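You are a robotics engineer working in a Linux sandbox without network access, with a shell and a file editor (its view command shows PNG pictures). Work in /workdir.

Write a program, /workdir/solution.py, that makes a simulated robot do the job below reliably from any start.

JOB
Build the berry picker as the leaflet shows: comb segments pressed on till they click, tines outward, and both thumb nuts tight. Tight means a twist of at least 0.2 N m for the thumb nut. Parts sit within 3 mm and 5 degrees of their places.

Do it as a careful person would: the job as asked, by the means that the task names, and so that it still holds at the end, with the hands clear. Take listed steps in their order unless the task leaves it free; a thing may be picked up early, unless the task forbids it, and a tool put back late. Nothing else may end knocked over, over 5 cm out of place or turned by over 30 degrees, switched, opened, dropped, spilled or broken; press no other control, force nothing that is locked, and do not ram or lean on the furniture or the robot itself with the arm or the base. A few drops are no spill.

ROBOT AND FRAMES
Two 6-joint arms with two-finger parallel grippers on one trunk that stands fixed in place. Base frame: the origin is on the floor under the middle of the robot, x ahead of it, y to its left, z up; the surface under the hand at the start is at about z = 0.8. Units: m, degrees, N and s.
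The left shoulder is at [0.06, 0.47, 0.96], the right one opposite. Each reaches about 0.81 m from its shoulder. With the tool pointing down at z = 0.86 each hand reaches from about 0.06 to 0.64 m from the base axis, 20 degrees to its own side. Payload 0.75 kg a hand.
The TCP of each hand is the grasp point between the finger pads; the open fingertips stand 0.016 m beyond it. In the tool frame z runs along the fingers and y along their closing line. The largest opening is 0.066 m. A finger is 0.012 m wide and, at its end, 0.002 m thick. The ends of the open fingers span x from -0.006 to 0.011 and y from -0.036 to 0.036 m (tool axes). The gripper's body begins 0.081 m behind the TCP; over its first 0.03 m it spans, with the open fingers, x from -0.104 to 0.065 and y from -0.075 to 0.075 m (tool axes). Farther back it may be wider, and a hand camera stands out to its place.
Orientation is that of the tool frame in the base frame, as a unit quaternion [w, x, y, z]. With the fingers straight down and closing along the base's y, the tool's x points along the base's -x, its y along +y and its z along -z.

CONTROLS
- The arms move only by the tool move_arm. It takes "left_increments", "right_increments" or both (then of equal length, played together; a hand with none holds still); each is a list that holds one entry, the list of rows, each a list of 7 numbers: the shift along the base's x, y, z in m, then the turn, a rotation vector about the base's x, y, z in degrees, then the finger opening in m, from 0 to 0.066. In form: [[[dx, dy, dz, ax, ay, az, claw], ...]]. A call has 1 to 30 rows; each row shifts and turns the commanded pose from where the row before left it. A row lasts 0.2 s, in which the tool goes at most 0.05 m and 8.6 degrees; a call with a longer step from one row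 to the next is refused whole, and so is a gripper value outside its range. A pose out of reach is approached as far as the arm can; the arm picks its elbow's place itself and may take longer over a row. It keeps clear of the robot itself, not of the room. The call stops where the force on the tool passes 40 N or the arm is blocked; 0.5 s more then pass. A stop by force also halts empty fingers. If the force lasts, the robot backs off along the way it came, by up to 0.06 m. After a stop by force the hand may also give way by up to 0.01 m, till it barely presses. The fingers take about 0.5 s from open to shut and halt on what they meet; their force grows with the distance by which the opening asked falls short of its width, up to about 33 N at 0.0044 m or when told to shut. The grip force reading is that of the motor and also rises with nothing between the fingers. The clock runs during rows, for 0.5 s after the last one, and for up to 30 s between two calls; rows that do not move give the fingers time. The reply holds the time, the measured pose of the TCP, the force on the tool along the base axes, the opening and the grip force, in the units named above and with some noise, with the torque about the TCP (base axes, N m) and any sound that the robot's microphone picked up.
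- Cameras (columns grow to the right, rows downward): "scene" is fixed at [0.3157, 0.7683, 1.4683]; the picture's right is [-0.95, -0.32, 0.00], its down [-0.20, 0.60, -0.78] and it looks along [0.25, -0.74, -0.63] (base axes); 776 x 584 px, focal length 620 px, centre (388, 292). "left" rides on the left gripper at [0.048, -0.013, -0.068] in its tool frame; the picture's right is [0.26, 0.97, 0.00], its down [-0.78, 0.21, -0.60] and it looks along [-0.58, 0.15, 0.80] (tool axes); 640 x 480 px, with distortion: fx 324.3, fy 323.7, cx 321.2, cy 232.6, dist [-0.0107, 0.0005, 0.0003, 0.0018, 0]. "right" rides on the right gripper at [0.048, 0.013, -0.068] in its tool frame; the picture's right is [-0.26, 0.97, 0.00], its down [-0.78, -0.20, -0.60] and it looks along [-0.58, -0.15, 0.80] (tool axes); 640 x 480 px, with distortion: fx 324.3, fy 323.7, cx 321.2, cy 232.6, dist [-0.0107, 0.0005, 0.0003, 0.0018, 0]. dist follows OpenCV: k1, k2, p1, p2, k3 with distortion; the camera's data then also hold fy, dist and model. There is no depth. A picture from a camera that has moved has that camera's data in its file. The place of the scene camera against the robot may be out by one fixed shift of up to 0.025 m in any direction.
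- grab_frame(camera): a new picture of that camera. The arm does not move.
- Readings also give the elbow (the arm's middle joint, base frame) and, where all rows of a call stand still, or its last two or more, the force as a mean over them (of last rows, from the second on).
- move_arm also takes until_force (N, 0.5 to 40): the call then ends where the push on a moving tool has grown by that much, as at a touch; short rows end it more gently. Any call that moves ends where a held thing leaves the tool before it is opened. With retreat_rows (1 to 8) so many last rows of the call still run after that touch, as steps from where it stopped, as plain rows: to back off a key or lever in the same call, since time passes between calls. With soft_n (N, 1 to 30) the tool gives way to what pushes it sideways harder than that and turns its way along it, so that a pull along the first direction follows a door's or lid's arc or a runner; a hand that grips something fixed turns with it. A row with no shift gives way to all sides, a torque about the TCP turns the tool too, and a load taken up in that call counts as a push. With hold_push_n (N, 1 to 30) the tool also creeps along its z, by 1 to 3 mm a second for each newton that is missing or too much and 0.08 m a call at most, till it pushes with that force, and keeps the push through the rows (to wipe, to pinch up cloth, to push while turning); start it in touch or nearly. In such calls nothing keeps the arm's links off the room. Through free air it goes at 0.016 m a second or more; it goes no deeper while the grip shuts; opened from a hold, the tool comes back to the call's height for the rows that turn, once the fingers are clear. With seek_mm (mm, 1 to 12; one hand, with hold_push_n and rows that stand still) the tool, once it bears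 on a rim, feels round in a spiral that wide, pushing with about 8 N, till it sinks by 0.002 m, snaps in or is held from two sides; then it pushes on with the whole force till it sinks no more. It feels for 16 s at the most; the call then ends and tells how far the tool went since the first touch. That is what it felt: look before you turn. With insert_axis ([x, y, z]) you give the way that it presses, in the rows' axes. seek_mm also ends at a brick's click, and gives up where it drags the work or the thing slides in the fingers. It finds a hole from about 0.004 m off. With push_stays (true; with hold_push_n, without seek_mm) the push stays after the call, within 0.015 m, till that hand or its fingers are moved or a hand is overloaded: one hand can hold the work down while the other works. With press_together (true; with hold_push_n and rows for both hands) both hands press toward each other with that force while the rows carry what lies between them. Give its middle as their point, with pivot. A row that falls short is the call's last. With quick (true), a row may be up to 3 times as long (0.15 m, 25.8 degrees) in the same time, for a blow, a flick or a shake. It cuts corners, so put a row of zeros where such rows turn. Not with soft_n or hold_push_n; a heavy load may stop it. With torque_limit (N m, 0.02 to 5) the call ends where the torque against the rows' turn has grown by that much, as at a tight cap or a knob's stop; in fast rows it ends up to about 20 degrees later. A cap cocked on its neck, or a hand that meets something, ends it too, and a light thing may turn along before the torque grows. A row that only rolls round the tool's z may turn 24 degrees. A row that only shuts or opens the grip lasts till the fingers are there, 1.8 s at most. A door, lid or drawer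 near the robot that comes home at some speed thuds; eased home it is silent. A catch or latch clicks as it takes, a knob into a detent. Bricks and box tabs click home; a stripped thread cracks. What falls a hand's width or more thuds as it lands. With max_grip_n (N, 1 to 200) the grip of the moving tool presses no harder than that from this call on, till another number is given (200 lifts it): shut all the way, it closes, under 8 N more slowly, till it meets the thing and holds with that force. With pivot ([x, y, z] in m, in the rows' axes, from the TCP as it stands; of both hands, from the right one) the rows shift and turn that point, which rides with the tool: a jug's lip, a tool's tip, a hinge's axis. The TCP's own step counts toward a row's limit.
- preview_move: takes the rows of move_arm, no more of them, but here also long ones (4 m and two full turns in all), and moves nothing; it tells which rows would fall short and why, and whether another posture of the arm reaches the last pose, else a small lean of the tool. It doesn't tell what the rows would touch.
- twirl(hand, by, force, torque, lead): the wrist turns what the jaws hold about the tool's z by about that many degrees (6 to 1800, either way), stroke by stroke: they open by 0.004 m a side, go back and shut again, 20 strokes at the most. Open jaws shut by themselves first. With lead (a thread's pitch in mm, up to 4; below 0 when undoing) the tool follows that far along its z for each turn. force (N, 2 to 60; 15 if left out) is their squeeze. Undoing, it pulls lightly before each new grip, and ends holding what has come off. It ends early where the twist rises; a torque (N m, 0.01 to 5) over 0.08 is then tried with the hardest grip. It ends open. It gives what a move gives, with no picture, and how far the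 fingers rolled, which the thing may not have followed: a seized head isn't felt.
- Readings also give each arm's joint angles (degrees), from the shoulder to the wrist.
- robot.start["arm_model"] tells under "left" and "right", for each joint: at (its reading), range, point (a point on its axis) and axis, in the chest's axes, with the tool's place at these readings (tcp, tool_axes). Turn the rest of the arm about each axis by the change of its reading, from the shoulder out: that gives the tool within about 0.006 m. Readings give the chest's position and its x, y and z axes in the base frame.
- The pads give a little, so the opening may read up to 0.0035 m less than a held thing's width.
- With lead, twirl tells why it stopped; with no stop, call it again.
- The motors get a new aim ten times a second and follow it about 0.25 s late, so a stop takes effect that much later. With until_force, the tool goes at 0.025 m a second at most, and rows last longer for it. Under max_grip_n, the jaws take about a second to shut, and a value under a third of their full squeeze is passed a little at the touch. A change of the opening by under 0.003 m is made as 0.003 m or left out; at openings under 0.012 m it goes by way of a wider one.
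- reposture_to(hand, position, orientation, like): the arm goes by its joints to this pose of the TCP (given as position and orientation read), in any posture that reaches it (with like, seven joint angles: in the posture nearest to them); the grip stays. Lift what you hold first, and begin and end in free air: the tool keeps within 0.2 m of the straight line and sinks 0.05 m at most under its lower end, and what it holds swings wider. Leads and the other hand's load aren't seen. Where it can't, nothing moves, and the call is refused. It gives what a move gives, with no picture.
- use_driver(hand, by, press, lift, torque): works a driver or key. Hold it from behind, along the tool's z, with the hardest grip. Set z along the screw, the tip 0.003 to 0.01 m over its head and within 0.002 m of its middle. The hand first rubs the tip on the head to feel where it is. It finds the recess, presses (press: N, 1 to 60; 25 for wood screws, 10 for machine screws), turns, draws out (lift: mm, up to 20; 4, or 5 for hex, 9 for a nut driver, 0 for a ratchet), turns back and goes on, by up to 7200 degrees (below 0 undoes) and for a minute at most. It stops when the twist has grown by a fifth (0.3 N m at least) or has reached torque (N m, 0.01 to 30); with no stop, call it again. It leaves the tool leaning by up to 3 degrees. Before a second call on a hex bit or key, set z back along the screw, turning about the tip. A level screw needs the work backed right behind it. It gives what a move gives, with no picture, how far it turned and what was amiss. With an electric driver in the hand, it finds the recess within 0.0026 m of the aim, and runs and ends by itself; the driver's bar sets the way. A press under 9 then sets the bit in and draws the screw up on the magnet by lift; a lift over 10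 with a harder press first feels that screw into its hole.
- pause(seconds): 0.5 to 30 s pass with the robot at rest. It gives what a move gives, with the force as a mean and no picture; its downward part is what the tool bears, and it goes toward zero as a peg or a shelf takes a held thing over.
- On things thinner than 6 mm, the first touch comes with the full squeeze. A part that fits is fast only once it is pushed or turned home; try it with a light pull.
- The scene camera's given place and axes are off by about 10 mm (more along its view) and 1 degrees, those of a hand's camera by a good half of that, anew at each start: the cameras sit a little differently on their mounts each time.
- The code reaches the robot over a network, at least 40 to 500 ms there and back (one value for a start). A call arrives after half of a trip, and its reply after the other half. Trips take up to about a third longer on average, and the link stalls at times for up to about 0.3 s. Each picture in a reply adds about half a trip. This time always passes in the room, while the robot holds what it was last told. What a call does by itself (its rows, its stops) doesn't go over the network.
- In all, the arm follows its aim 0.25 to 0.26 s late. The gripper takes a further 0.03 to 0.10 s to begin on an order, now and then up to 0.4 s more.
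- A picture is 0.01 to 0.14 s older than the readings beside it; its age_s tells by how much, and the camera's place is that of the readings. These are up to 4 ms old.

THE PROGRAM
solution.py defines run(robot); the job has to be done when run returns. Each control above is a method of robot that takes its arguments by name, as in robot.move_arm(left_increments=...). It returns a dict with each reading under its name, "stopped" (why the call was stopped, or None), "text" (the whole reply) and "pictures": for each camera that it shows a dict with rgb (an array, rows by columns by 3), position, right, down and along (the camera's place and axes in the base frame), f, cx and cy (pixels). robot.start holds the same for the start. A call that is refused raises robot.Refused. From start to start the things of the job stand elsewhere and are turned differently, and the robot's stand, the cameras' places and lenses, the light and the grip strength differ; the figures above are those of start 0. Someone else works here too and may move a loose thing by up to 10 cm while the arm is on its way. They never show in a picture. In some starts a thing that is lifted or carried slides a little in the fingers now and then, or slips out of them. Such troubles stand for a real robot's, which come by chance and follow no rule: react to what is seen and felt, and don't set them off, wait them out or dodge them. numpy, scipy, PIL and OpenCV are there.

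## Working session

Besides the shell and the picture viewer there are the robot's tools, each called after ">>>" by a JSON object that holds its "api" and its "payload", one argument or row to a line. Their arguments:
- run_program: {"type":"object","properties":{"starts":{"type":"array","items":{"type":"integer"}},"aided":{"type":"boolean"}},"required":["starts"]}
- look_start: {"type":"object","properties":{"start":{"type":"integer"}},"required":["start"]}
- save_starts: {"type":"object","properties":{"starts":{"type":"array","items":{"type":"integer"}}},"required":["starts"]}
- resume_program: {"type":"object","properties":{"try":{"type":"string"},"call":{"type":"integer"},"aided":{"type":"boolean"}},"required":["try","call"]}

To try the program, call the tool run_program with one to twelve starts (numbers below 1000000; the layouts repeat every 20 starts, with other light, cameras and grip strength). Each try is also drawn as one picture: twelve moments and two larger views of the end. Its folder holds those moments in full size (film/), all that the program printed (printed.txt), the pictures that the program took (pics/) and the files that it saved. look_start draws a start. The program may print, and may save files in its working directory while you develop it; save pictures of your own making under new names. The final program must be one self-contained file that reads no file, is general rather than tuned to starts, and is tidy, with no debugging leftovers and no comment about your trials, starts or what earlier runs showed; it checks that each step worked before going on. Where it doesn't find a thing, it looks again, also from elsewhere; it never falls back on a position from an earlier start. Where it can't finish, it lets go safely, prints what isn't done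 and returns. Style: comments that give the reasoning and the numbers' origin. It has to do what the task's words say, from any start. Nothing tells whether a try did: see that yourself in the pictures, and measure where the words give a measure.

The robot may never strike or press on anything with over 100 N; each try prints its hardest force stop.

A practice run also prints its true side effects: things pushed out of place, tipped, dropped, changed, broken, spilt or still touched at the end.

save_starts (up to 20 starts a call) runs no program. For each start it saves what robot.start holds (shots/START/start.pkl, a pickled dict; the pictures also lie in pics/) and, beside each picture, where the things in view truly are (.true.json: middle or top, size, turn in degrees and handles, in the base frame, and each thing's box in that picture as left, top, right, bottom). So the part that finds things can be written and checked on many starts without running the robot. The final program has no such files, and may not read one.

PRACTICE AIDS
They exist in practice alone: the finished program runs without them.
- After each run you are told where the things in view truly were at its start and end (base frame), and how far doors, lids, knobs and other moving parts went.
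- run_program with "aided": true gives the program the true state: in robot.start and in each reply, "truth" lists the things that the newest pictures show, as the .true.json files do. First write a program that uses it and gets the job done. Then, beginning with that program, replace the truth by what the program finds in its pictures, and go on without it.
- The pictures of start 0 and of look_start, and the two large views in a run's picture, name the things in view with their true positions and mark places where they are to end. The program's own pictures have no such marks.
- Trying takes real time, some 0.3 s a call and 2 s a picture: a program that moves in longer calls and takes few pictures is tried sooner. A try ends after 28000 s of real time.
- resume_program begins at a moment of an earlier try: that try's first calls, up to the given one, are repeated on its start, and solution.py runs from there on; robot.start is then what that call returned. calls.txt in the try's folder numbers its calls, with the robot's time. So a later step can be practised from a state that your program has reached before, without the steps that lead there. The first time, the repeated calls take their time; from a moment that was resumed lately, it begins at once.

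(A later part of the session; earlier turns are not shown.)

```bash
cd /workdir && grep -n "CHECKPOINT\|Trying" runs/032_start96/log.txt | head -40; grep -n "snap" runs/032_start96/log.txt | cut -c1-220
```

```text
100:CHECKPOINT 41 ready 14:28:43 cpu 58 t 51.4 92.2
139:CHECKPOINT 84 comb 14:31:56 cpu 63 t 196.3 128.8
163:CHECKPOINT 109 comb 14:33:49 cpu 67 t 234.5 128.8
188:CHECKPOINT 136 comb 14:36:04 cpu 71 t 284.2 128.8
218:CHECKPOINT 167 comb 14:38:36 cpu 75 t 336.6 128.8
249:CHECKPOINT 195 comb 14:40:45 cpu 79 t 381.2 128.8
296:CHECKPOINT 248 comb 14:45:50 cpu 84 t 462.8 128.8
329:Trying again: the bar does not sit in its place
331:CHECKPOINT 276 trouble 14:47:51 cpu 91 t 468.7 508.4
460:Trying again: the bar does not go on
462:CHECKPOINT 387 trouble 14:57:05 cpu 150 t 524.9 697.6
599:Trying again: the bar does not go on
601:CHECKPOINT 499 trouble 15:07:09 cpu 208 t 524.9 901.3
893:CHECKPOINT 629 bar 15:22:01 cpu 494 t 1121.5 1244.5
936:CHECKPOINT 663 side 15:24:10 cpu 501 t 1297.3 1249.7
961:Trying again: the side has slipped out of the fingers
963:CHECKPOINT 695 trouble 15:25:58 cpu 506 t 1334.4 1352.6
1085:CHECKPOINT 752 side 15:31:30 cpu 549 t 1410.9 1472.5
1135:CHECKPOINT 786 back 15:34:29 cpu 557 t 1410.9 1526.5
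1192:CHECKPOINT 827 gate 15:38:08 cpu 569 t 1410.9 1594.8
1228:CHECKPOINT 856 lid 15:41:02 cpu 582 t 1410.9 1655.7
1262:CHECKPOINT 881 nut 15:43:18 cpu 589 t 1699.7 1662.5
1437:CHECKPOINT 1093 tight 16:04:16 cpu 602 t 2032.8 1662.5
1472:CHECKPOINT 1119 nut 16:06:21 cpu 610 t 2037.2 2076.4
1589:CHECKPOINT 1262 tight 16:23:11 cpu 622 t 2037.2 2347.3
135:   push 12 [ 0.29  0.16 -0.46] [4.1, -6.8, 18.1] time_s: 191.8 | heard: snap
159:   push 12 [-0.04  0.52  0.85] [-1.2, 0.0, 17.8] time_s: 229.7 | heard: snap
184:   push 16 [ 0.25  0.57 -0.45] [9.0, -12.7, 28.0] time_s: 279.5 | heard: snap
214:   push 16 [-0.    0.43 -0.51] [1.9, -3.0, 23.7] time_s: 331.9 | heard: snap
245:   push 12 [ 0.36  0.26 -0.47] [-6.2, 6.8, 15.7] time_s: 376.5 | heard: snap
1486:   STROKE total 0.50 peak 0.01 33.3 time_s: 2102.0 | heard: snap | stops so far: 5, the hardest at 44 N
```

```bash
cd /workdir && sed -n 249,332p runs/032_start96/log.txt | cut -c1-260
```

```text
CHECKPOINT 195 comb 14:40:45 cpu 79 t 381.2 128.8
carry comb left 3.2 lean 25 [-0.03  0.37 -0.  ] [-0.06 -0.04  0.01]
  [pic 54 call 197]
   fit comb 0.45 n52/105 [ 0.   0.6 -0.1 -0.  -0.   1.3]
  [pic 55 call 199]
   fit comb 0.52 n52/99 [-0.  -0.2 -0.2  0.  -0.  -1. ]
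   hover [-0.65  0.43 -0.85  0.09 -0.43 -0.26]
   at part [ 0.15  0.89 -0.56  0.11 -0.01  0.07]
   gap 0.0215 0.022
  [pic 56 call 205]
   fit held comb 0.54 n44/96 [0.1 0.3 0.1 0.  0.  0. ]
   fit      SLID 0.66 n43/96 [-0.1  0.1  2.5  0.2 -0.   0. ]
  [pic 57 call 208]
   fit held comb 0.58 n43/97 [-0.1 -0.1 -0.2  0.1 -0.   0.2]
   fit floor 0.57 n326/430 [ 0.4  0.2  0.2  0.   0.  -0.2]
   hover [0.43 0.5  0.43] [ 0.21 -0.19  0.03]
  [pic 58 call 211]
   fit held comb 0.62 n43/96 [-0.1 -0.1 -0.1  0.1 -0.   0.2]
   fit floor 0.54 n508/570 [ 0.2  0.1  0.3  0.  -0.  -0. ]
   miss [[0.3, 0.4, 0.4], [0.3, 0.4, 0.5]]
   ENTRY comb 0 loops 1 sunk [[-0.7, 0.5, 2.1], [-0.7, 0.5, 2.2]] [1.4, -1.5, 17.5] time_s: 416.7
  [pic 59 call 218]
   TUG stays 0.36 follows 0.57
   push 12 [0.02 1.19 7.32] [-5.6, 6.8, 19.1] time_s: 424.0
   push 16 [0.13 1.31 7.08] [-3.0, 4.0, 26.1] time_s: 425.8
   push 20 [0.14 1.53 6.98] [-0.2, -1.3, 31.8] time_s: 427.5
STOPPED time_s: 429.3 | stops so far: 1, the hardest at 40 N | stopped in row 5 (left hand): the force on the tool passed its limit at 40 N (the readings are from after the stop); the commanded pose is now the measured one [-5.4, 6.1, 0.5]
   push 24 [-0.67  1.36  7.72] [5.0, -7.4, 0.0] time_s: 430.2 | stops so far: 1, the hardest at 40 N
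STOPPED time_s: 431.9 | stops so far: 2, the hardest at 40 N | stopped in row 5 (left hand): the force on the tool passed its limit at 40 N (the readings are from after the stop); the commanded pose is now the measured one [-6.6, 8.7, -0.2]
   push 28 [-0.82  1.49  7.7 ] [4.6, -7.7, -1.8] time_s: 432.8 | stops so far: 2, the hardest at 40 N
STOPPED time_s: 434.4 | stops so far: 3, the hardest at 42 N | stopped in row 5 (left hand): the force on the tool passed its limit at 42 N (the readings are from after the stop); the commanded pose is now the measured one [-7.1, 7.9, 0.0]
   push 32 [-0.92  1.71  7.68] [4.9, -8.9, -1.2] time_s: 435.4 | stops so far: 3, the hardest at 42 N
  [pic 60 call 231]
   TUG stays 0.34 follows 0.59
   push 12 [-2.15  3.04  7.12] [-4.7, 5.9, 18.6] time_s: 442.6 | stops so far: 3, the hardest at 42 N
   push 16 [-2.06  3.24  6.92] [-3.7, 3.8, 25.6] time_s: 444.3 | stops so far: 3, the hardest at 42 N
   push 20 [-2.03  3.45  6.81] [-1.2, 0.4, 32.2] time_s: 446.1 | stops so far: 3, the hardest at 42 N
   push 24 [-1.99  3.79  6.8 ] [-10.7, 12.5, 34.8] time_s: 447.8 | stops so far: 3, the hardest at 42 N
STOPPED time_s: 449.1 | stops so far: 4, the hardest at 42 N | stopped in row 3 (left hand): the force on the tool passed its limit at 40 N (the readings are from after the stop); the commanded pose is now the measured one [-4.7, 7.6, 0.2]
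   push 28 [-3.09  3.51  7.27] [5.4, -7.2, 1.1] time_s: 450.0 | stops so far: 4, the hardest at 42 N
STOPPED time_s: 451.5 | stops so far: 5, the hardest at 44 N | stopped in row 5 (left hand): the force on the tool passed its limit at 44 N (the readings are from after the stop); the commanded pose is now the measured one [-6.5, 8.0, -1.7]
   push 32 [-3.31  3.71  7.34] [5.9, -8.8, 0.0] time_s: 452.4 | stops so far: 5, the hardest at 44 N
  [pic 61 call 243]
   TUG stays 0.21 follows 0.60
  [pic 62 call 248]
   fit floor 0.46 n708/931 [-5.2  4.2  0.4 -0.  -0.1 -0.7]
TRUTH floor [-6.  6. -1.] [('comb', -54.7, -44.6, 17.0, 0, 3), ('comb', -55.0, -26.6, 10.0, 0, 0), ('comb', -54.0, 27.4, 10.0, 0, 0), ('comb', -54.3, 45.4, 10.0, 0, 0), ('comb', -54.4, -8.6, 10.0, 0, 0), ('comb', -54.7, 9.4, 10.0, 0, 0)]
CHECKPOINT 248 comb 14:45:50 cpu 84 t 462.8 128.8
carry bar right 0.0 lean 0 [-0.07 -0.2  -0.  ] [-0.06  0.01  0.01]
  [pic 63 call 251]
   fit bar 0.98 n100/100 [ 0.3 -0.1  0.  -0.   0.  -0.1]
  [pic 64 call 253]
   fit bar 0.95 n96/96 [-0.1 -0.1  0.1 -0.   0.  -0. ]
   hover [-0.37 -1.   -1.37  0.35 -0.01  0.19]
   at part [-0.3  -0.26 -0.33  0.07  0.06 -0.06]
   gap 0.0192 0.019600000000000003
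  [pic 65 call 260]
   fit held bar 0.74 n84/84 [-0.1  0.  -0.2 -0.  -0.1 -0. ]
  [pic 66 call 262]
   fit held bar 0.62 n84/84 [-0.1 -0.1 -0.3 -0.1 -0.1 -0.2]
   fit floor 0.57 n54/342 [-0.  -0.5 -0.1 -0.   0.   0.3]
   hover [-0.2   0.74  1.42] [ 0.03 -0.07 -0.18]
  [pic 67 call 265]
   fit held bar 0.58 n84/84 [-0.1 -0.4 -0.3 -0.4 -0.  -0.1]
   fit floor 0.46 n134/403 [-0.4  0.2  0.  -0.1 -0.  -0.1]
   miss [[0.2, 0.2, 1.5], [0.3, 0.1, 0.9]]
   ENTRY bar 0 loops 1 sunk [[0.9, 0.9, 7.6], [0.6, 0.9, 7.6]] [-6.4, -8.3, 0.3] time_s: 497.2 | stops so far: 5, the hardest at 44 N
  [pic 68 call 268]
   fit held bar 0.63 n84/84 [-0.1 -0.4 -0.3 -0.5 -0.1 -0.1]
   fit floor 0.49 n97/340 [-0.2 -0.3  0.2 -0.  -0.1  0.1]
   CHECK [[0.7, 0.5, 7.6], [0.3, 0.5, 7.8]]
   seat [0.43 0.44 2.88] [3.3, 6.5, 11.7] time_s: 500.6 | stops so far: 5, the hardest at 44 N
  [pic 69 call 271]
   fit held bar 0.37 n84/84 [ 0.1  0.  -0.1 -0.  -0.1  0.3]
   fit      SLID 0.58 n85/85 [-0.1 -1.4 -0.2 -3.8 -0.1 -0.3]
   fit floor 0.53 n93/326 [ 0.1 -0.3  0.1 -0.  -0.1  0. ]
   SEATED bar [0.44 1.35 3.08]
  [pic 70 call 275]
   fit floor 0.52 n334/623 [ 1.2  0.4 -1.4  0.1 -0.1 -0.2]
   INSPECT bar 0.64 0.89 n94 [-0.4   0.84  1.17  0.53 -0.22  0.37] [-0.72 -0.92  4.82 -2.15 -0.97 -0.16]
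Trying again: the bar does not sit in its place
TRUE [('bar', -60.0, 7.0, 27.0, -92.0, 3), ('side', 80.0, 280.0, 37.0, -90.0, 0), ('side', 80.0, 220.0, 37.0, -90.0, 0), ('back', 130.0, -250.0, 37.0, -90.0, 0), ('gate', 80.0, -250.0, 32.0, -90.0, 0), ('lid', -90.0, -375.0, 25.0, -76.0, 0), ('comb', -100.0, -
CHECKPOINT 276 trouble 14:47:51 cpu 91 t 468.7 508.4
  [pic 71 call 280]
```

```bash
cd /workdir && sed -n 140,335p src/e_plan.py
```

```text
    """One hand takes a part from one pose to another."""

    def __init__(self, arm, grasp, start, end, cost):
        self.arm, self.grasp, self.start, self.end, self.cost = arm, grasp, start, end, cost
        self.seat = None        # the end in the floor's frame, if the part is built in there


def plan_carry(arms, start, end, limit=np.inf):
    """The cheapest carry from one station to another, or None."""
    grasps, offers, best = grasps_of(start.kind), [], None
    for arm in arms:
        a, b = start.strains(arm), end.strains(arm)
        hopes = a.min(1) + b.min(1) + [g.price for g in grasps]
        offers += [(hopes[i], arm, grasps[i], a[i], b[i]) for i in np.flatnonzero(hopes < limit)]
    for hope, arm, grasp, a, b in sorted(offers, key=lambda offer: offer[0]):
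        if hope >= limit:
            break
        at_end, end_pose = end.best(arm, grasp, b)
        if at_end < limit:
            at_start, start_pose = start.best(arm, grasp, a)
            if at_start + at_end + grasp.price < limit:
                limit = at_start + at_end + grasp.price
                best = Carry(arm, grasp, start_pose, end_pose, limit)
    return best


def varied_grasps(arms, station):
    """For each arm and each lean the cheapest grasp that suits a station, as (cost, arm, grasp)."""
    grasps, found = grasps_of(station.kind), {}
    for arm in arms:
        strains = station.strains(arm)
        hopes = strains.min(1) + [g.price for g in grasps]
        for i in np.argsort(hopes)[:np.isfinite(hopes).sum()]:
            key = arm, *grasps[i].T[:3, 1:3].round(2).ravel()
            if key not in found and (grasps[i].lean % 10 == 0 or grasps[i].lean % 45 == 0):
                cost = station.best(arm, grasps[i], strains[i])[0] + grasps[i].price
                if cost < np.inf:
                    found[key] = cost, arm, grasps[i]
    return list(found.values())


def free_spots(rest, board, parts):
    """Free poses all over the board for a part that lies in a given way. Each has a price for
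    being near other things, or near the front, where the table ends with the board."""
    shape, cell, half = rest.shape, 2 * MM, SHAPES['board'].high[:2]
    free = np.ones((2 * half / cell).astype(int), np.uint8)
    for part in parts:
        if part.kind != 'board':
            for corners in part.shape.corners:
                cells = (apply(inv(board) @ part.T, corners)[:, :2] + half) / cell
                cv2.fillConvexPoly(free, cv2.convexHull(np.round(cells[:, ::-1]).astype(np.int32)), 0)
    distance = cv2.distanceTransform(free, cv2.DIST_L2, 5) * cell
    spots = np.array([flat(x, y, 0, yaw) for yaw in np.arange(0, 2 * np.pi, 20 * DEG)
                      for x in np.arange(-0.195, 0.15, 0.015) for y in np.arange(-0.3, 0.31, 0.015)])
    footprint = np.array(list(itertools.product(*[np.linspace(low, high, int((high - low) / 0.012) + 2)
                                                  for low, high in zip(shape.low[:2], shape.high[:2])])))
    points = np.swapaxes(spots[:, :2, :2] @ footprint.T, 1, 2) + spots[:, None, :2, 3]
    on_board = (np.abs(points) < half - 4 * MM).all((1, 2))
    cells = ((points[on_board] + half) / cell).astype(int)
    spots, rooms = spots[on_board], distance[cells[..., 0], cells[..., 1]].min(1)
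    prices = 1.5 * soft(rooms, 30 * MM, 12 * MM) + soft(spots[:, 0, 3] + half[0], 80 * MM, 20 * MM)
    return board @ spots[rooms > 12 * MM] @ rest.T, prices[rooms > 12 * MM]


def plan_stopover(arms, start, end, board, keep_off, limit=np.inf, rest=None):
    """A carry to a free spot on the board from which a second carry gets to the end station
    (if there is one). Returns the cost of both and the first carry."""
    spots, extras = free_spots(rest or rests_of(start.kind)[0], board, [*start.parts, *keep_off])
    hopes = extras = extras + 1.5 * np.linalg.norm(spots[:, :3, 3] - start.T[:3, 3], axis=1)
    for station in (start, end) if end else (start,):
        hopes = hopes + np.min([cost + strain(arm, shifted(spots @ grasp.T, Z * STOPOVER_RISE))
                                for cost, arm, grasp in varied_grasps(arms, station)]
                               + [np.full(len(spots), np.inf)], axis=0)
    best = None
    for tried, i in enumerate(np.argsort(hopes)[:80]):
        if hopes[i] >= limit or (best and tried >= 10):
            break
        stop = Station(start.kind, spots[i], start.parts)
        first = plan_carry(arms, start, stop, limit - extras[i])
        second = first and end and plan_carry(arms, stop, end, limit - extras[i] - first.cost)
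        if first and (second or not end):
            limit, best = extras[i] + first.cost + (second.cost if end else 0), first
    return limit, best


def plan_righting(arms, start, board, keep_off):
    """A carry that turns a fallen part a quarter toward upright: the hand takes it leaning one way
    and puts it down leaning the other. Failing that, a carry to where this can be done."""
    quarters = quarters_from_upright(start.kind, start.T)
    for left in (quarters - 1, quarters):
        onward = Anywhere(start.kind, left - 1) if left else None
        limit, best = np.inf, None
        for rest in rests_of(start.kind):
            if rest.quarters == left and (not onward or onward.rests):
                limit, carry = plan_stopover(arms, start, onward, board, keep_off, limit, rest)
                best = carry or best
        if best:
            return best
    return None


NUT_OPENING = 0.042


def plan_strokes(arms, T, parts):
    """How to turn a nut at T: an arm, a grasp, and the first and last angle of a clockwise stroke.

    An upright tool seldom reaches that far, so the hand leans and swings round the rod."""
    angles, best, plan = -np.arange(48) * 15 * DEG, np.inf, None
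    for arm, grasp in itertools.product(arms, [g for g in grasps_of('nut') if g.T[0, 1] > 0 and not g.price]):
        tools = np.array([T @ flat(0, 0, 0, angle) @ grasp.T for angle in angles])
        costs, q = strain(arm, tools), arm.joints_for(tools)
        for i in np.flatnonzero(costs[:24] < best):
            costs[[i, i + 24]] += np.interp(arm_room(arm, q[i], NUT_OPENING, parts) / MM, (1.9, 2, 5), (1e3, 3, 0))
        for first, count in itertools.product(range(24), range(3, 13)):
            span = slice(first, first + count + 1)
            cost = costs[span].max() + 24 / count
            if cost < min(best, 1e3) and np.abs(np.diff(q[span], axis=0)).max() < 40 * DEG:
                best, plan = cost, (arm, grasp, angles[first], angles[first + count])
    return plan


def viewpoint(arm, target, eye, parts, up):
    """Joint angles with the camera at eye and the target in its picture, or None.
    up is how far above the picture's middle, in focal lengths; the fingertips are at about 0.2."""
    lens, ray = arm.lens(), unit(target - eye)
    square = Rotation.align_vectors([ray], [lens[:3, :3] @ unit(np.array([0, -up, 1]))])[0].as_matrix()
    turns = [rot(ray * roll) @ square for roll in np.arange(0, 360, 10) * DEG]
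    tools = np.array([pose(eye - turn @ lens[:3, 3], turn) for turn in turns])
    q = arm.joints_for(tools)
    costs = strain(arm, tools, 75 * DEG) + ((q - arm.q) ** 2).sum(1) / 4
    for i in np.argsort(costs)[:np.isfinite(costs).sum()]:
        if arm_room(arm, q[i], OPEN, parts) > 15 * MM:
            return q[i]
    return None


def raised(arm, q, height):
    """Joint angles with the tool at least that high, drawn in as far as the reach demands."""
    T = arm.tool_at(q)
    if T[2, 3] >= height:
        return q
    T[2, 3] = height
    inward = unit((apply(arm.footing(), arm.shoulder) - T[:3, 3]) * (1, 1, 0))
    while arm.joints_for(T)[2] < min(q[2], 45 * DEG) - 0.1 * DEG:
        T = shifted(T, inward * 4 * MM)
    return arm.joints_for(T)


def plan_way(arm, goal, parts):
    """Rows of joint angles from where the arm is to the goal: up, across as low as is safe,
    and down. None if there is no such way."""
    gap = round(max(arm.gap, arm.grip), 3)
    riders = [(make_hand(gap), np.eye(4))] + ([(arm.load.shape, arm.hold)] if arm.load else [])
    corners = np.vstack([apply(T, shape.hull) for shape, T in riders])

    def room_at(q):
        tool = arm.tool_at(q)
        return min([arm_room(arm, q, gap, parts)] + [room(shape, tool @ T, parts) for shape, T in riders[1:]])

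    ends = [(apply(arm.tool_at(q), corners), room_at(q)) for q in (arm.q, goal)]

    def is_clear(rows):
        for q in [q for a, b in zip(rows, rows[1:]) for q in ((a + b) / 2, b)]:
            points = apply(arm.tool_at(q), corners)
            aside = [np.linalg.norm((points - there)[:, :2], axis=1).max() for there, _ in ends]
            # Near its ends a way need not have more room than they have.
            wanted = min(12 * MM, *[least - 1 * MM + 0.1 * far for far, (_, least) in zip(aside, ends)]) - slack
            if (min(aside) > 60 * MM and points[:, 2].min() < TRAVEL_HEIGHT) or room_at(q) < wanted:
                return False
        return True

    def straight(a, b):
        return [] if a is b else list(arm.joints_for(glide(arm.tool_at(a), arm.tool_at(b), 30 * MM)))

    def climb(q, height):
        """Straight up if it can; else first back along the fingers, or aslant to some side."""
        T = arm.tool_at(q)
        if T[2, 3] >= height:
            return [q]
        ways = [Z, -T[:3, 2], *[Z + rot(Z * angle * DEG) @ X * 0.4 for angle in range(0, 360, 45)]]
        for via in [q] + [arm.joints_for(shifted(T, way * min(length, height - T[2, 3])))
                          for length in (0.05, 0.12) for way in ways]:
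            if via[2] >= min(q[2], ELBOW_LEAST):
                rows = [q] + straight(q, via) + straight(via, raised(arm, via, height))
                if is_clear(rows):
                    return rows
        return None

    for slack, height in itertools.product((0, 3 * MM), (0, *np.arange(0.06, 0.37, 0.025))):
        up = climb(arm.q, height)
        down = up and climb(goal, height)
        if down and is_clear([up[-1]] + joint_line(up[-1], down[-1])):
            # The arm lags a quarter of a second, so it waits at the corners.
            return up[1:] + up[1:][-1:] + joint_line(up[-1], down[-1]) + down[::-1] * (len(down) > 1)
    return None
```

```bash
cd /workdir && head -5 runs/032_start96/calls.txt; grep -c . runs/032_start96/calls.txt; grep -n "heard\|snap" runs/032_start96/calls.txt | head; ls runs/032_start96; grep -n "TRUTH\|^TRUE" runs/032_start96/log.txt | cut -c1-420 | sed -n 5,16p
```

```text
1 1.9 s reposture_to
2 3.4 s reposture_to
3 7.0 s move_arm
4 7.2 s grab_frame
5 14.6 s move_arm
1265
calls.txt
ck_109.pkl
ck_1093.pkl
ck_1119.pkl
ck_1262.pkl
ck_136.pkl
ck_167.pkl
ck_195.pkl
ck_248.pkl
ck_276.pkl
ck_387.pkl
ck_41.pkl
ck_499.pkl
ck_629.pkl
ck_663.pkl
ck_695.pkl
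ck_752.pkl
ck_786.pkl
ck_827.pkl
ck_84.pkl
ck_856.pkl
ck_881.pkl
film.png
log.txt
printed.txt
solution.py
248:TRUTH floor [-1.  1. -1.] [('comb', -54.0, -26.9, 10.0, 1, 0), ('comb', -55.0, 27.4, 10.0, 0, 0), ('comb', -55.3, 45.4, 10.0, 0, 0), ('comb', -54.4, -8.6, 10.0, 0, 0), ('comb', -54.7, 9.4, 10.0, 0, 0)]
295:TRUTH floor [-6.  6. -1.] [('comb', -54.7, -44.6, 17.0, 0, 3), ('comb', -55.0, -26.6, 10.0, 0, 0), ('comb', -54.0, 27.4, 10.0, 0, 0), ('comb', -54.3, 45.4, 10.0, 0, 0), ('comb', -54.4, -8.6, 10.0, 0, 0), ('comb', -54.7, 9.4, 10.0, 0, 0)]
330:TRUE [('bar', -60.0, 7.0, 27.0, -92.0, 3), ('side', 80.0, 280.0, 37.0, -90.0, 0), ('side', 80.0, 220.0, 37.0, -90.0, 0), ('back', 130.0, -250.0, 37.0, -90.0, 0), ('gate', 80.0, -250.0, 32.0, -90.0, 0), ('lid', -90.0, -375.0, 25.0, -76.0, 0), ('comb', -100.0, -37.0, 25.0, -91.0, 3), ('comb', -100.0, -19.0, 19.0, -91.0, 0), ('comb', -99.0, 35.0, 19.0, -91.0, 0), ('comb', -98.0, 53.0, 19.0, -91.0, 0), ('comb', -99.0
461:TRUE [('bar', -60.0, 5.0, 43.0, -94.0, 4), ('side', 80.0, 280.0, 37.0, -90.0, 0), ('side', 80.0, 220.0, 37.0, -90.0, 0), ('back', 130.0, -250.0, 37.0, -90.0, 0), ('gate', 80.0, -250.0, 32.0, -90.0, 0), ('lid', -90.0, -375.0, 25.0, -76.0, 0), ('comb', -105.0, -40.0, 23.0, -94.0, 4), ('comb', -104.0, -22.0, 19.0, -94.0, 0), ('comb', -100.0, 32.0, 19.0, -94.0, 0), ('comb', -99.0, 50.0, 19.0, -94.0, 0), ('comb', -102
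600:TRUE [('bar', -64.0, 2.0, 43.0, -98.0, 4), ('side', 80.0, 280.0, 37.0, -90.0, 0), ('side', 80.0, 220.0, 37.0, -90.0, 0), ('back', 130.0, -250.0, 37.0, -90.0, 0), ('gate', 80.0, -250.0, 32.0, -90.0, 0), ('lid', -90.0, -375.0, 25.0, -76.0, 0), ('comb', -111.0, -42.0, 23.0, -96.0, 4), ('comb', -109.0, -24.0, 19.0, -96.0, 0), ('comb', -104.0, 30.0, 19.0, -96.0, 0), ('comb', -102.0, 48.0, 19.0, -96.0, 0), ('comb', -10
892:TRUTH floor [-15.  -8.  -5.] [('bar', -54.2, 0.3, 12.0, 180, 2), ('comb', -53.9, -45.2, 14.0, 0, 2), ('comb', -54.4, -28.2, 10.0, 0, 0), ('comb', -54.1, 26.0, 10.0, 0, 0), ('comb', -54.7, 44.0, 10.0, 0, 0), ('comb', -54.0, -10.1, 10.0, 0, 0), ('comb', -54.5, 7.9, 10.0, 0, 0)]
935:TRUTH floor [-15.  -8.  -4.] [('bar', -54.2, 1.2, 13.0, 180, 2), ('side', 0.7, 61.2, 10.0, 0, 0), ('comb', -53.7, -43.5, 14.0, 0, 2), ('comb', -53.9, -26.5, 10.0, 0, 0), ('comb', -53.7, 27.6, 10.0, 0, 0), ('comb', -53.9, 45.7, 10.0, 0, 0), ('comb', -54.1, -8.5, 10.0, 0, 0), ('comb', -53.4, 9.6, 10.0, 0, 0)]
962:TRUE [('bar', -69.0, -3.0, 27.0, 86.0, 2), ('side', -173.0, 88.0, 31.0, -29.0, 0), ('side', -10.0, 53.0, 41.0, -94.0, 0), ('back', 130.0, -250.0, 37.0, -90.0, 0), ('gate', 80.0, -250.0, 32.0, -90.0, 0), ('lid', -90.0, -375.0, 25.0, -76.0, 0), ('comb', -110.0, -45.0, 23.0, -94.0, 2), ('comb', -109.0, -28.0, 19.0, -94.0, 0), ('comb', -105.0, 26.0, 19.0, -94.0, 0), ('comb', -104.0, 44.0, 19.0, -94.0, 0), ('comb', -1
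1084:TRUTH floor [-13.  -8.  -4.] [('bar', -54.1, 0.2, 13.0, 180, 1), ('side', -0.7, -61.2, 13.0, 0, 1), ('side', 0.8, 60.2, 11.0, 0, 1), ('comb', -54.6, -44.6, 15.0, 0, 1), ('comb', -54.9, -26.6, 10.0, 0, 0), ('comb', -53.7, 27.6, 10.0, 0, 0), ('comb', -53.9, 45.7, 10.0, 0, 0), ('comb', -54.1, -8.5, 10.0, 0, 0), ('comb', -54.4, 9.5, 10.0, 0, 0)]
1134:TRUTH floor [-13.  -8.  -5.] [('bar', -54.2, 0.3, 13.0, -179, 2), ('side', 0.4, -62.2, 13.0, 0, 1), ('side', -1.3, 61.1, 10.0, 2, 1), ('back', 59.2, 0.2, 10.0, 0, 0), ('comb', -53.8, -45.6, 15.0, 1, 2), ('comb', -54.4, -28.2, 10.0, 0, 0), ('comb', -54.1, 26.0, 10.0, 0, 0), ('comb', -54.7, 44.0, 10.0, 0, 0), ('comb', -54.0, -10.1, 10.0, 0, 0), ('comb', -54.5, 7.9, 10.0, 0, 0)]
1191:TRUTH floor [-13.  -8.  -5.] [('bar', -54.2, 0.3, 12.0, 180, 2), ('side', 0.4, -62.2, 13.0, 1, 2), ('side', 0.6, 62.3, 10.0, 0, 0), ('back', 59.2, 0.2, 10.0, 0, 0), ('gate', -28.0, -1.4, 21.0, 180, 3), ('comb', -53.9, -45.2, 15.0, 0, 2), ('comb', -54.5, -27.2, 10.0, 0, 0), ('comb', -54.1, 26.0, 10.0, 0, 0), ('comb', -54.7, 44.0, 10.0, 0, 0), ('comb', -54.0, -10.1, 10.0, 0, 0), ('comb', -54.5, 7.9, 10.0, 0, 0)]
1227:TRUTH floor [-13.  -8.  -5.] [('bar', -54.2, 0.3, 13.0, 180, 2), ('side', 0.4, -62.2, 13.0, 1, 1), ('side', 0.6, 62.3, 11.0, 0, 1), ('back', 59.2, 0.2, 10.0, 0, 0), ('gate', -29.0, -1.5, 21.0, 180, 1), ('lid', 12.0, 0.0, 73.0, 180, 1), ('comb', -53.9, -45.2, 15.0, 0, 2), ('comb', -54.5, -27.2, 10.0, 0, 0), ('comb', -54.1, 26.0, 10.0, 0, 0), ('comb', -54.7, 44.0, 10.0, 0, 0), ('comb', -54.1, -9.1, 10.0, 0, 0), ('
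```

```bash
cd /workdir && for d in runs/031_* runs/032_*; do echo -n "$d: "; grep -h "ENTRY comb\|push [0-9]\|TUG" $d/log.txt | awk '/ENTRY/{printf " E%s(", $3; match($0,/sunk \[\[[^]]*\]/); s=substr($0,RSTART+7,RLENGTH-8); gsub(/ /,"",s); printf "%s)", s; if($0~/snap/) printf "S"} /push/{printf " %s", $2; if($0~/snap/) printf "S"} /TUG/{printf " T"}'; echo; done | cut -c1-420
```

```text
runs/031_start60:  E0(0.2,0.3,5.4) 12S E0(-0.1,0.7,4.7) 12S E0(0.1,0.4,5.2) 12S E0(-0.2,0.3,5.5) 12S E0(0.3,-0.2,5.0) 12S E0(0.0,-0.3,5.1) 12S 5 5 5 5 5 5 5 5 5
runs/031_start61:  E0(-0.6,0.6,4.1) 12S E0(-0.2,0.5,5.1) 12S E0(0.9,-1.4,4.3) 12S E0(0.3,0.7,8.1)S E0(-0.5,0.1,4.2) 12S E0(0.1,1.2,8.5)S 5 5 5 5 5 5 5 5 5
runs/031_start63:  E0(-0.2,0.1,3.9) 12 16S E0(-0.8,0.3,4.4) 12 16S E0(0.5,-0.3,3.9) 12S E0(0.7,0.1,5.1) 12 16S E0(0.4,-0.4,6.1) 12S E0(-0.5,0.2,4.8) 12S 5 5 5 5 5 5 5 5
runs/031_start64:  E0(-0.6,0.3,4.4) 12 16S E0(-0.1,-0.3,4.7) 12S E0(-0.0,0.5,3.9) 12 16S E0(-0.1,0.3,5.9) 12S E0(-0.5,0.2,5.1) 12S E0(-0.7,0.2,4.9) 12S 5 5 5 5 5 5 5 5
runs/031_start65:  E0(0.2,0.6,5.8) 12S E0(-2.3,-0.2,-0.2) E1(0.6,1.6,4.6) 12 16S E0(0.1,0.3,4.9) 12S E0(0.3,-0.2,5.3) 12S E0(-0.3,-0.3,5.5) 12S E0(-0.4,-0.0,4.2) 12 16S 5 5 5 5 5 5 5 5
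runs/031_start67:  E0(-0.0,-0.4,4.1) 12S E0(-1.0,0.0,4.5) 12S E0(-0.3,-0.1,4.1) 12S E0(-0.3,-0.0,4.3) 12S E0(0.3,0.6,4.1) 12S E0(0.0,0.1,3.8) 12S 5 5 5 5 5 5 5 5
runs/031_start69:  E0(0.2,-1.0,5.0) 12S E0(0.1,-0.0,4.7) 12S E0(0.1,0.0,5.3) 12 16S E0(0.5,-0.1,4.5) 12S E0(1.1,-0.1,4.8) 12 16S E0(0.1,0.6,4.7) 12S 5 5 5 5 5
runs/031_start72:  E0(-0.1,-0.9,4.0) 12 16S E0(0.1,0.7,5.5) 12S E0(0.6,-0.9,3.9) 12 16S E0(-0.1,-0.2,4.6) 12S E0(0.5,0.3,4.5) 12 16S E0(-0.2,0.3,4.7) 12S 5 5 5 5 5 5 5 5
runs/031_start73:  E0(-0.5,-0.3,4.1) 12S E0(-0.2,0.2,5.1) 12S E0(0.1,0.7,4.6) 12S E0(0.0,-0.0,4.8) 12S E0(0.2,-0.3,5.0) 12S E0(-0.2,0.4,4.7) 12S 5 5 5 5 5 5 5 5
runs/031_start74:  E0(-0.2,-0.4,5.0) 12S E0(0.1,0.3,4.8) 12S E0(-1.0,5.1,3.0) E1(-1.4,1.7,1.0) E2(-0.6,1.1,1.0) E3(-0.7,2.2,1.2) E4(-0.5,1.4,0.9) E5(-0.3,0.7,0.8) E6(-1.3,2.5,1.0) E7(-0.1,0.9,0.7) E0(0.3,0.4,4.8) 12S E0(0.1,-0.2,3.8)
runs/031_start75:  E0(-0.3,0.1,5.3) 12S E0(-0.3,-0.7,4.2) 12 16S E0(0.4,-0.3,7.0) 12S E0(-0.9,0.7,1.0) E1(0.6,0.0,5.3) 12S E0(-0.4,-0.3,4.2) 12S E0(-0.4,0.3,4.3) 12S 5 5 5 5 5 5 5
runs/031_start79:  E0(0.2,-1.1,5.0) 12S E0(-0.7,0.5,4.4) 12S E0(-0.2,0.2,5.8) 12S E0(0.3,-0.4,4.8) 12S E0(-0.2,1.2,5.0) 12 16S E0(1.2,-0.1,1.1) E1(-0.6,1.3,4.1) 12S 5 5 5 5 5 5 5 5
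runs/032_start82:  E0(0.1,-0.2,4.6) 12S E0(0.3,0.8,4.1) 12S E0(0.7,0.3,4.6) 12S E0(0.4,0.7,3.7) 12S E0(0.5,0.3,3.7) 12 16S E0(0.7,0.6,4.1) 12S
runs/032_start83:  E0(0.5,0.2,5.5) 12S E0(-0.7,0.0,4.4) 12S E0(0.8,0.5,4.8) 12 16S E0(0.7,-0.0,4.6) 12S E0(0.9,0.2,4.7) 12S E0(-0.2,-0.0,5.7) 12S
runs/032_start86:  E0(-0.1,0.3,5.1) 12S E0(-0.3,0.3,4.6) 12S E0(0.1,0.3,4.9) 12S E0(-0.2,0.1,5.1) 12S E0(-0.1,0.1,5.2) 12S E0(0.2,0.1,4.1) 12 16 20S
runs/032_start88:  E0(-0.2,-0.2,3.7) 12S E0(0.1,0.1,4.3) 12S E0(0.5,-0.2,4.8) 12S E0(0.3,-0.1,3.6) 12 16S E0(-0.2,-0.7,6.1) 12S E0(0.0,0.4,4.2) 12S
runs/032_start89:  E0(0.2,0.7,5.8) 12S E0(0.3,0.1,3.8) 12 16S E0(-0.0,0.9,4.9) 12S E0(0.1,-0.1,5.8) 12S E0(0.8,-1.9,4.5) 12S E0(-0.2,-0.4,3.6) 12S
runs/032_start90:  E0(0.3,0.0,4.4) 12S E0(0.3,0.6,5.9) 12 16S E0(-0.1,0.7,5.4) 12S E0(0.6,0.3,4.2) 12S E0(-0.3,-0.1,4.4) 12S E0(0.0,0.4,4.3) 12S
runs/032_start91:  E0(0.2,0.5,3.9) 12 16S E0(0.6,0.2,5.2) 12S E0(0.0,0.9,4.4) 12S E0(0.7,-0.0,5.3) 12 16S E0(0.7,0.7,3.9) 12 16S E0(-0.0,0.2,5.0) 12S
runs/032_start94:  E0(-0.3,-0.1,4.3) 12S E0(0.5,0.3,5.1) 12 16S E0(-0.4,0.4,3.8) 12S E0(-0.3,-0.0,4.9) 12S E0(0.4,0.8,7.1)S E0(-0.5,-0.0,5.4) 12S
runs/032_start95:  E0(-0.2,-0.2,4.8) 12S E0(-0.1,0.4,4.1) 12 16S E0(0.2,-0.2,5.1) 12S E0(-0.1,-0.0,5.7) 12S E0(-0.0,-0.4,4.1) 12S E0(0.3,-1.2,4.4) 12S
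runs/032_start96:  E0(-0.2,0.4,4.4) 12S E0(0.3,-0.4,5.0) 12S E0(-0.0,-0.2,4.1) 12 16S E0(-0.1,0.2,4.6) 12 16S E0(-0.2,0.4,4.7) 12S E0(-0.7,0.5,2.1) T 12 16 20 24 28 32 T 12 16 20 24 28 32 T
runs/032_start97:  E0(-0.4,-1.4,4.9) 12S E0(0.4,-0.7,4.8) 12S E0(-0.1,-0.7,5.2) 12S E0(0.0,0.0,4.7) 12S E0(0.1,-0.3,4.2) 12S E0(-0.0,0.0,4.3) 12S
runs/032_start98:  E0(-0.2,-0.0,4.6) 12S E0(0.2,-0.7,3.9) 12 16S E0(0.4,0.1,4.0) 12 16S E0(0.4,-0.1,4.3) 12S E0(0.1,0.1,4.6) 12S E0(0.1,0.2,4.8) 12S
```

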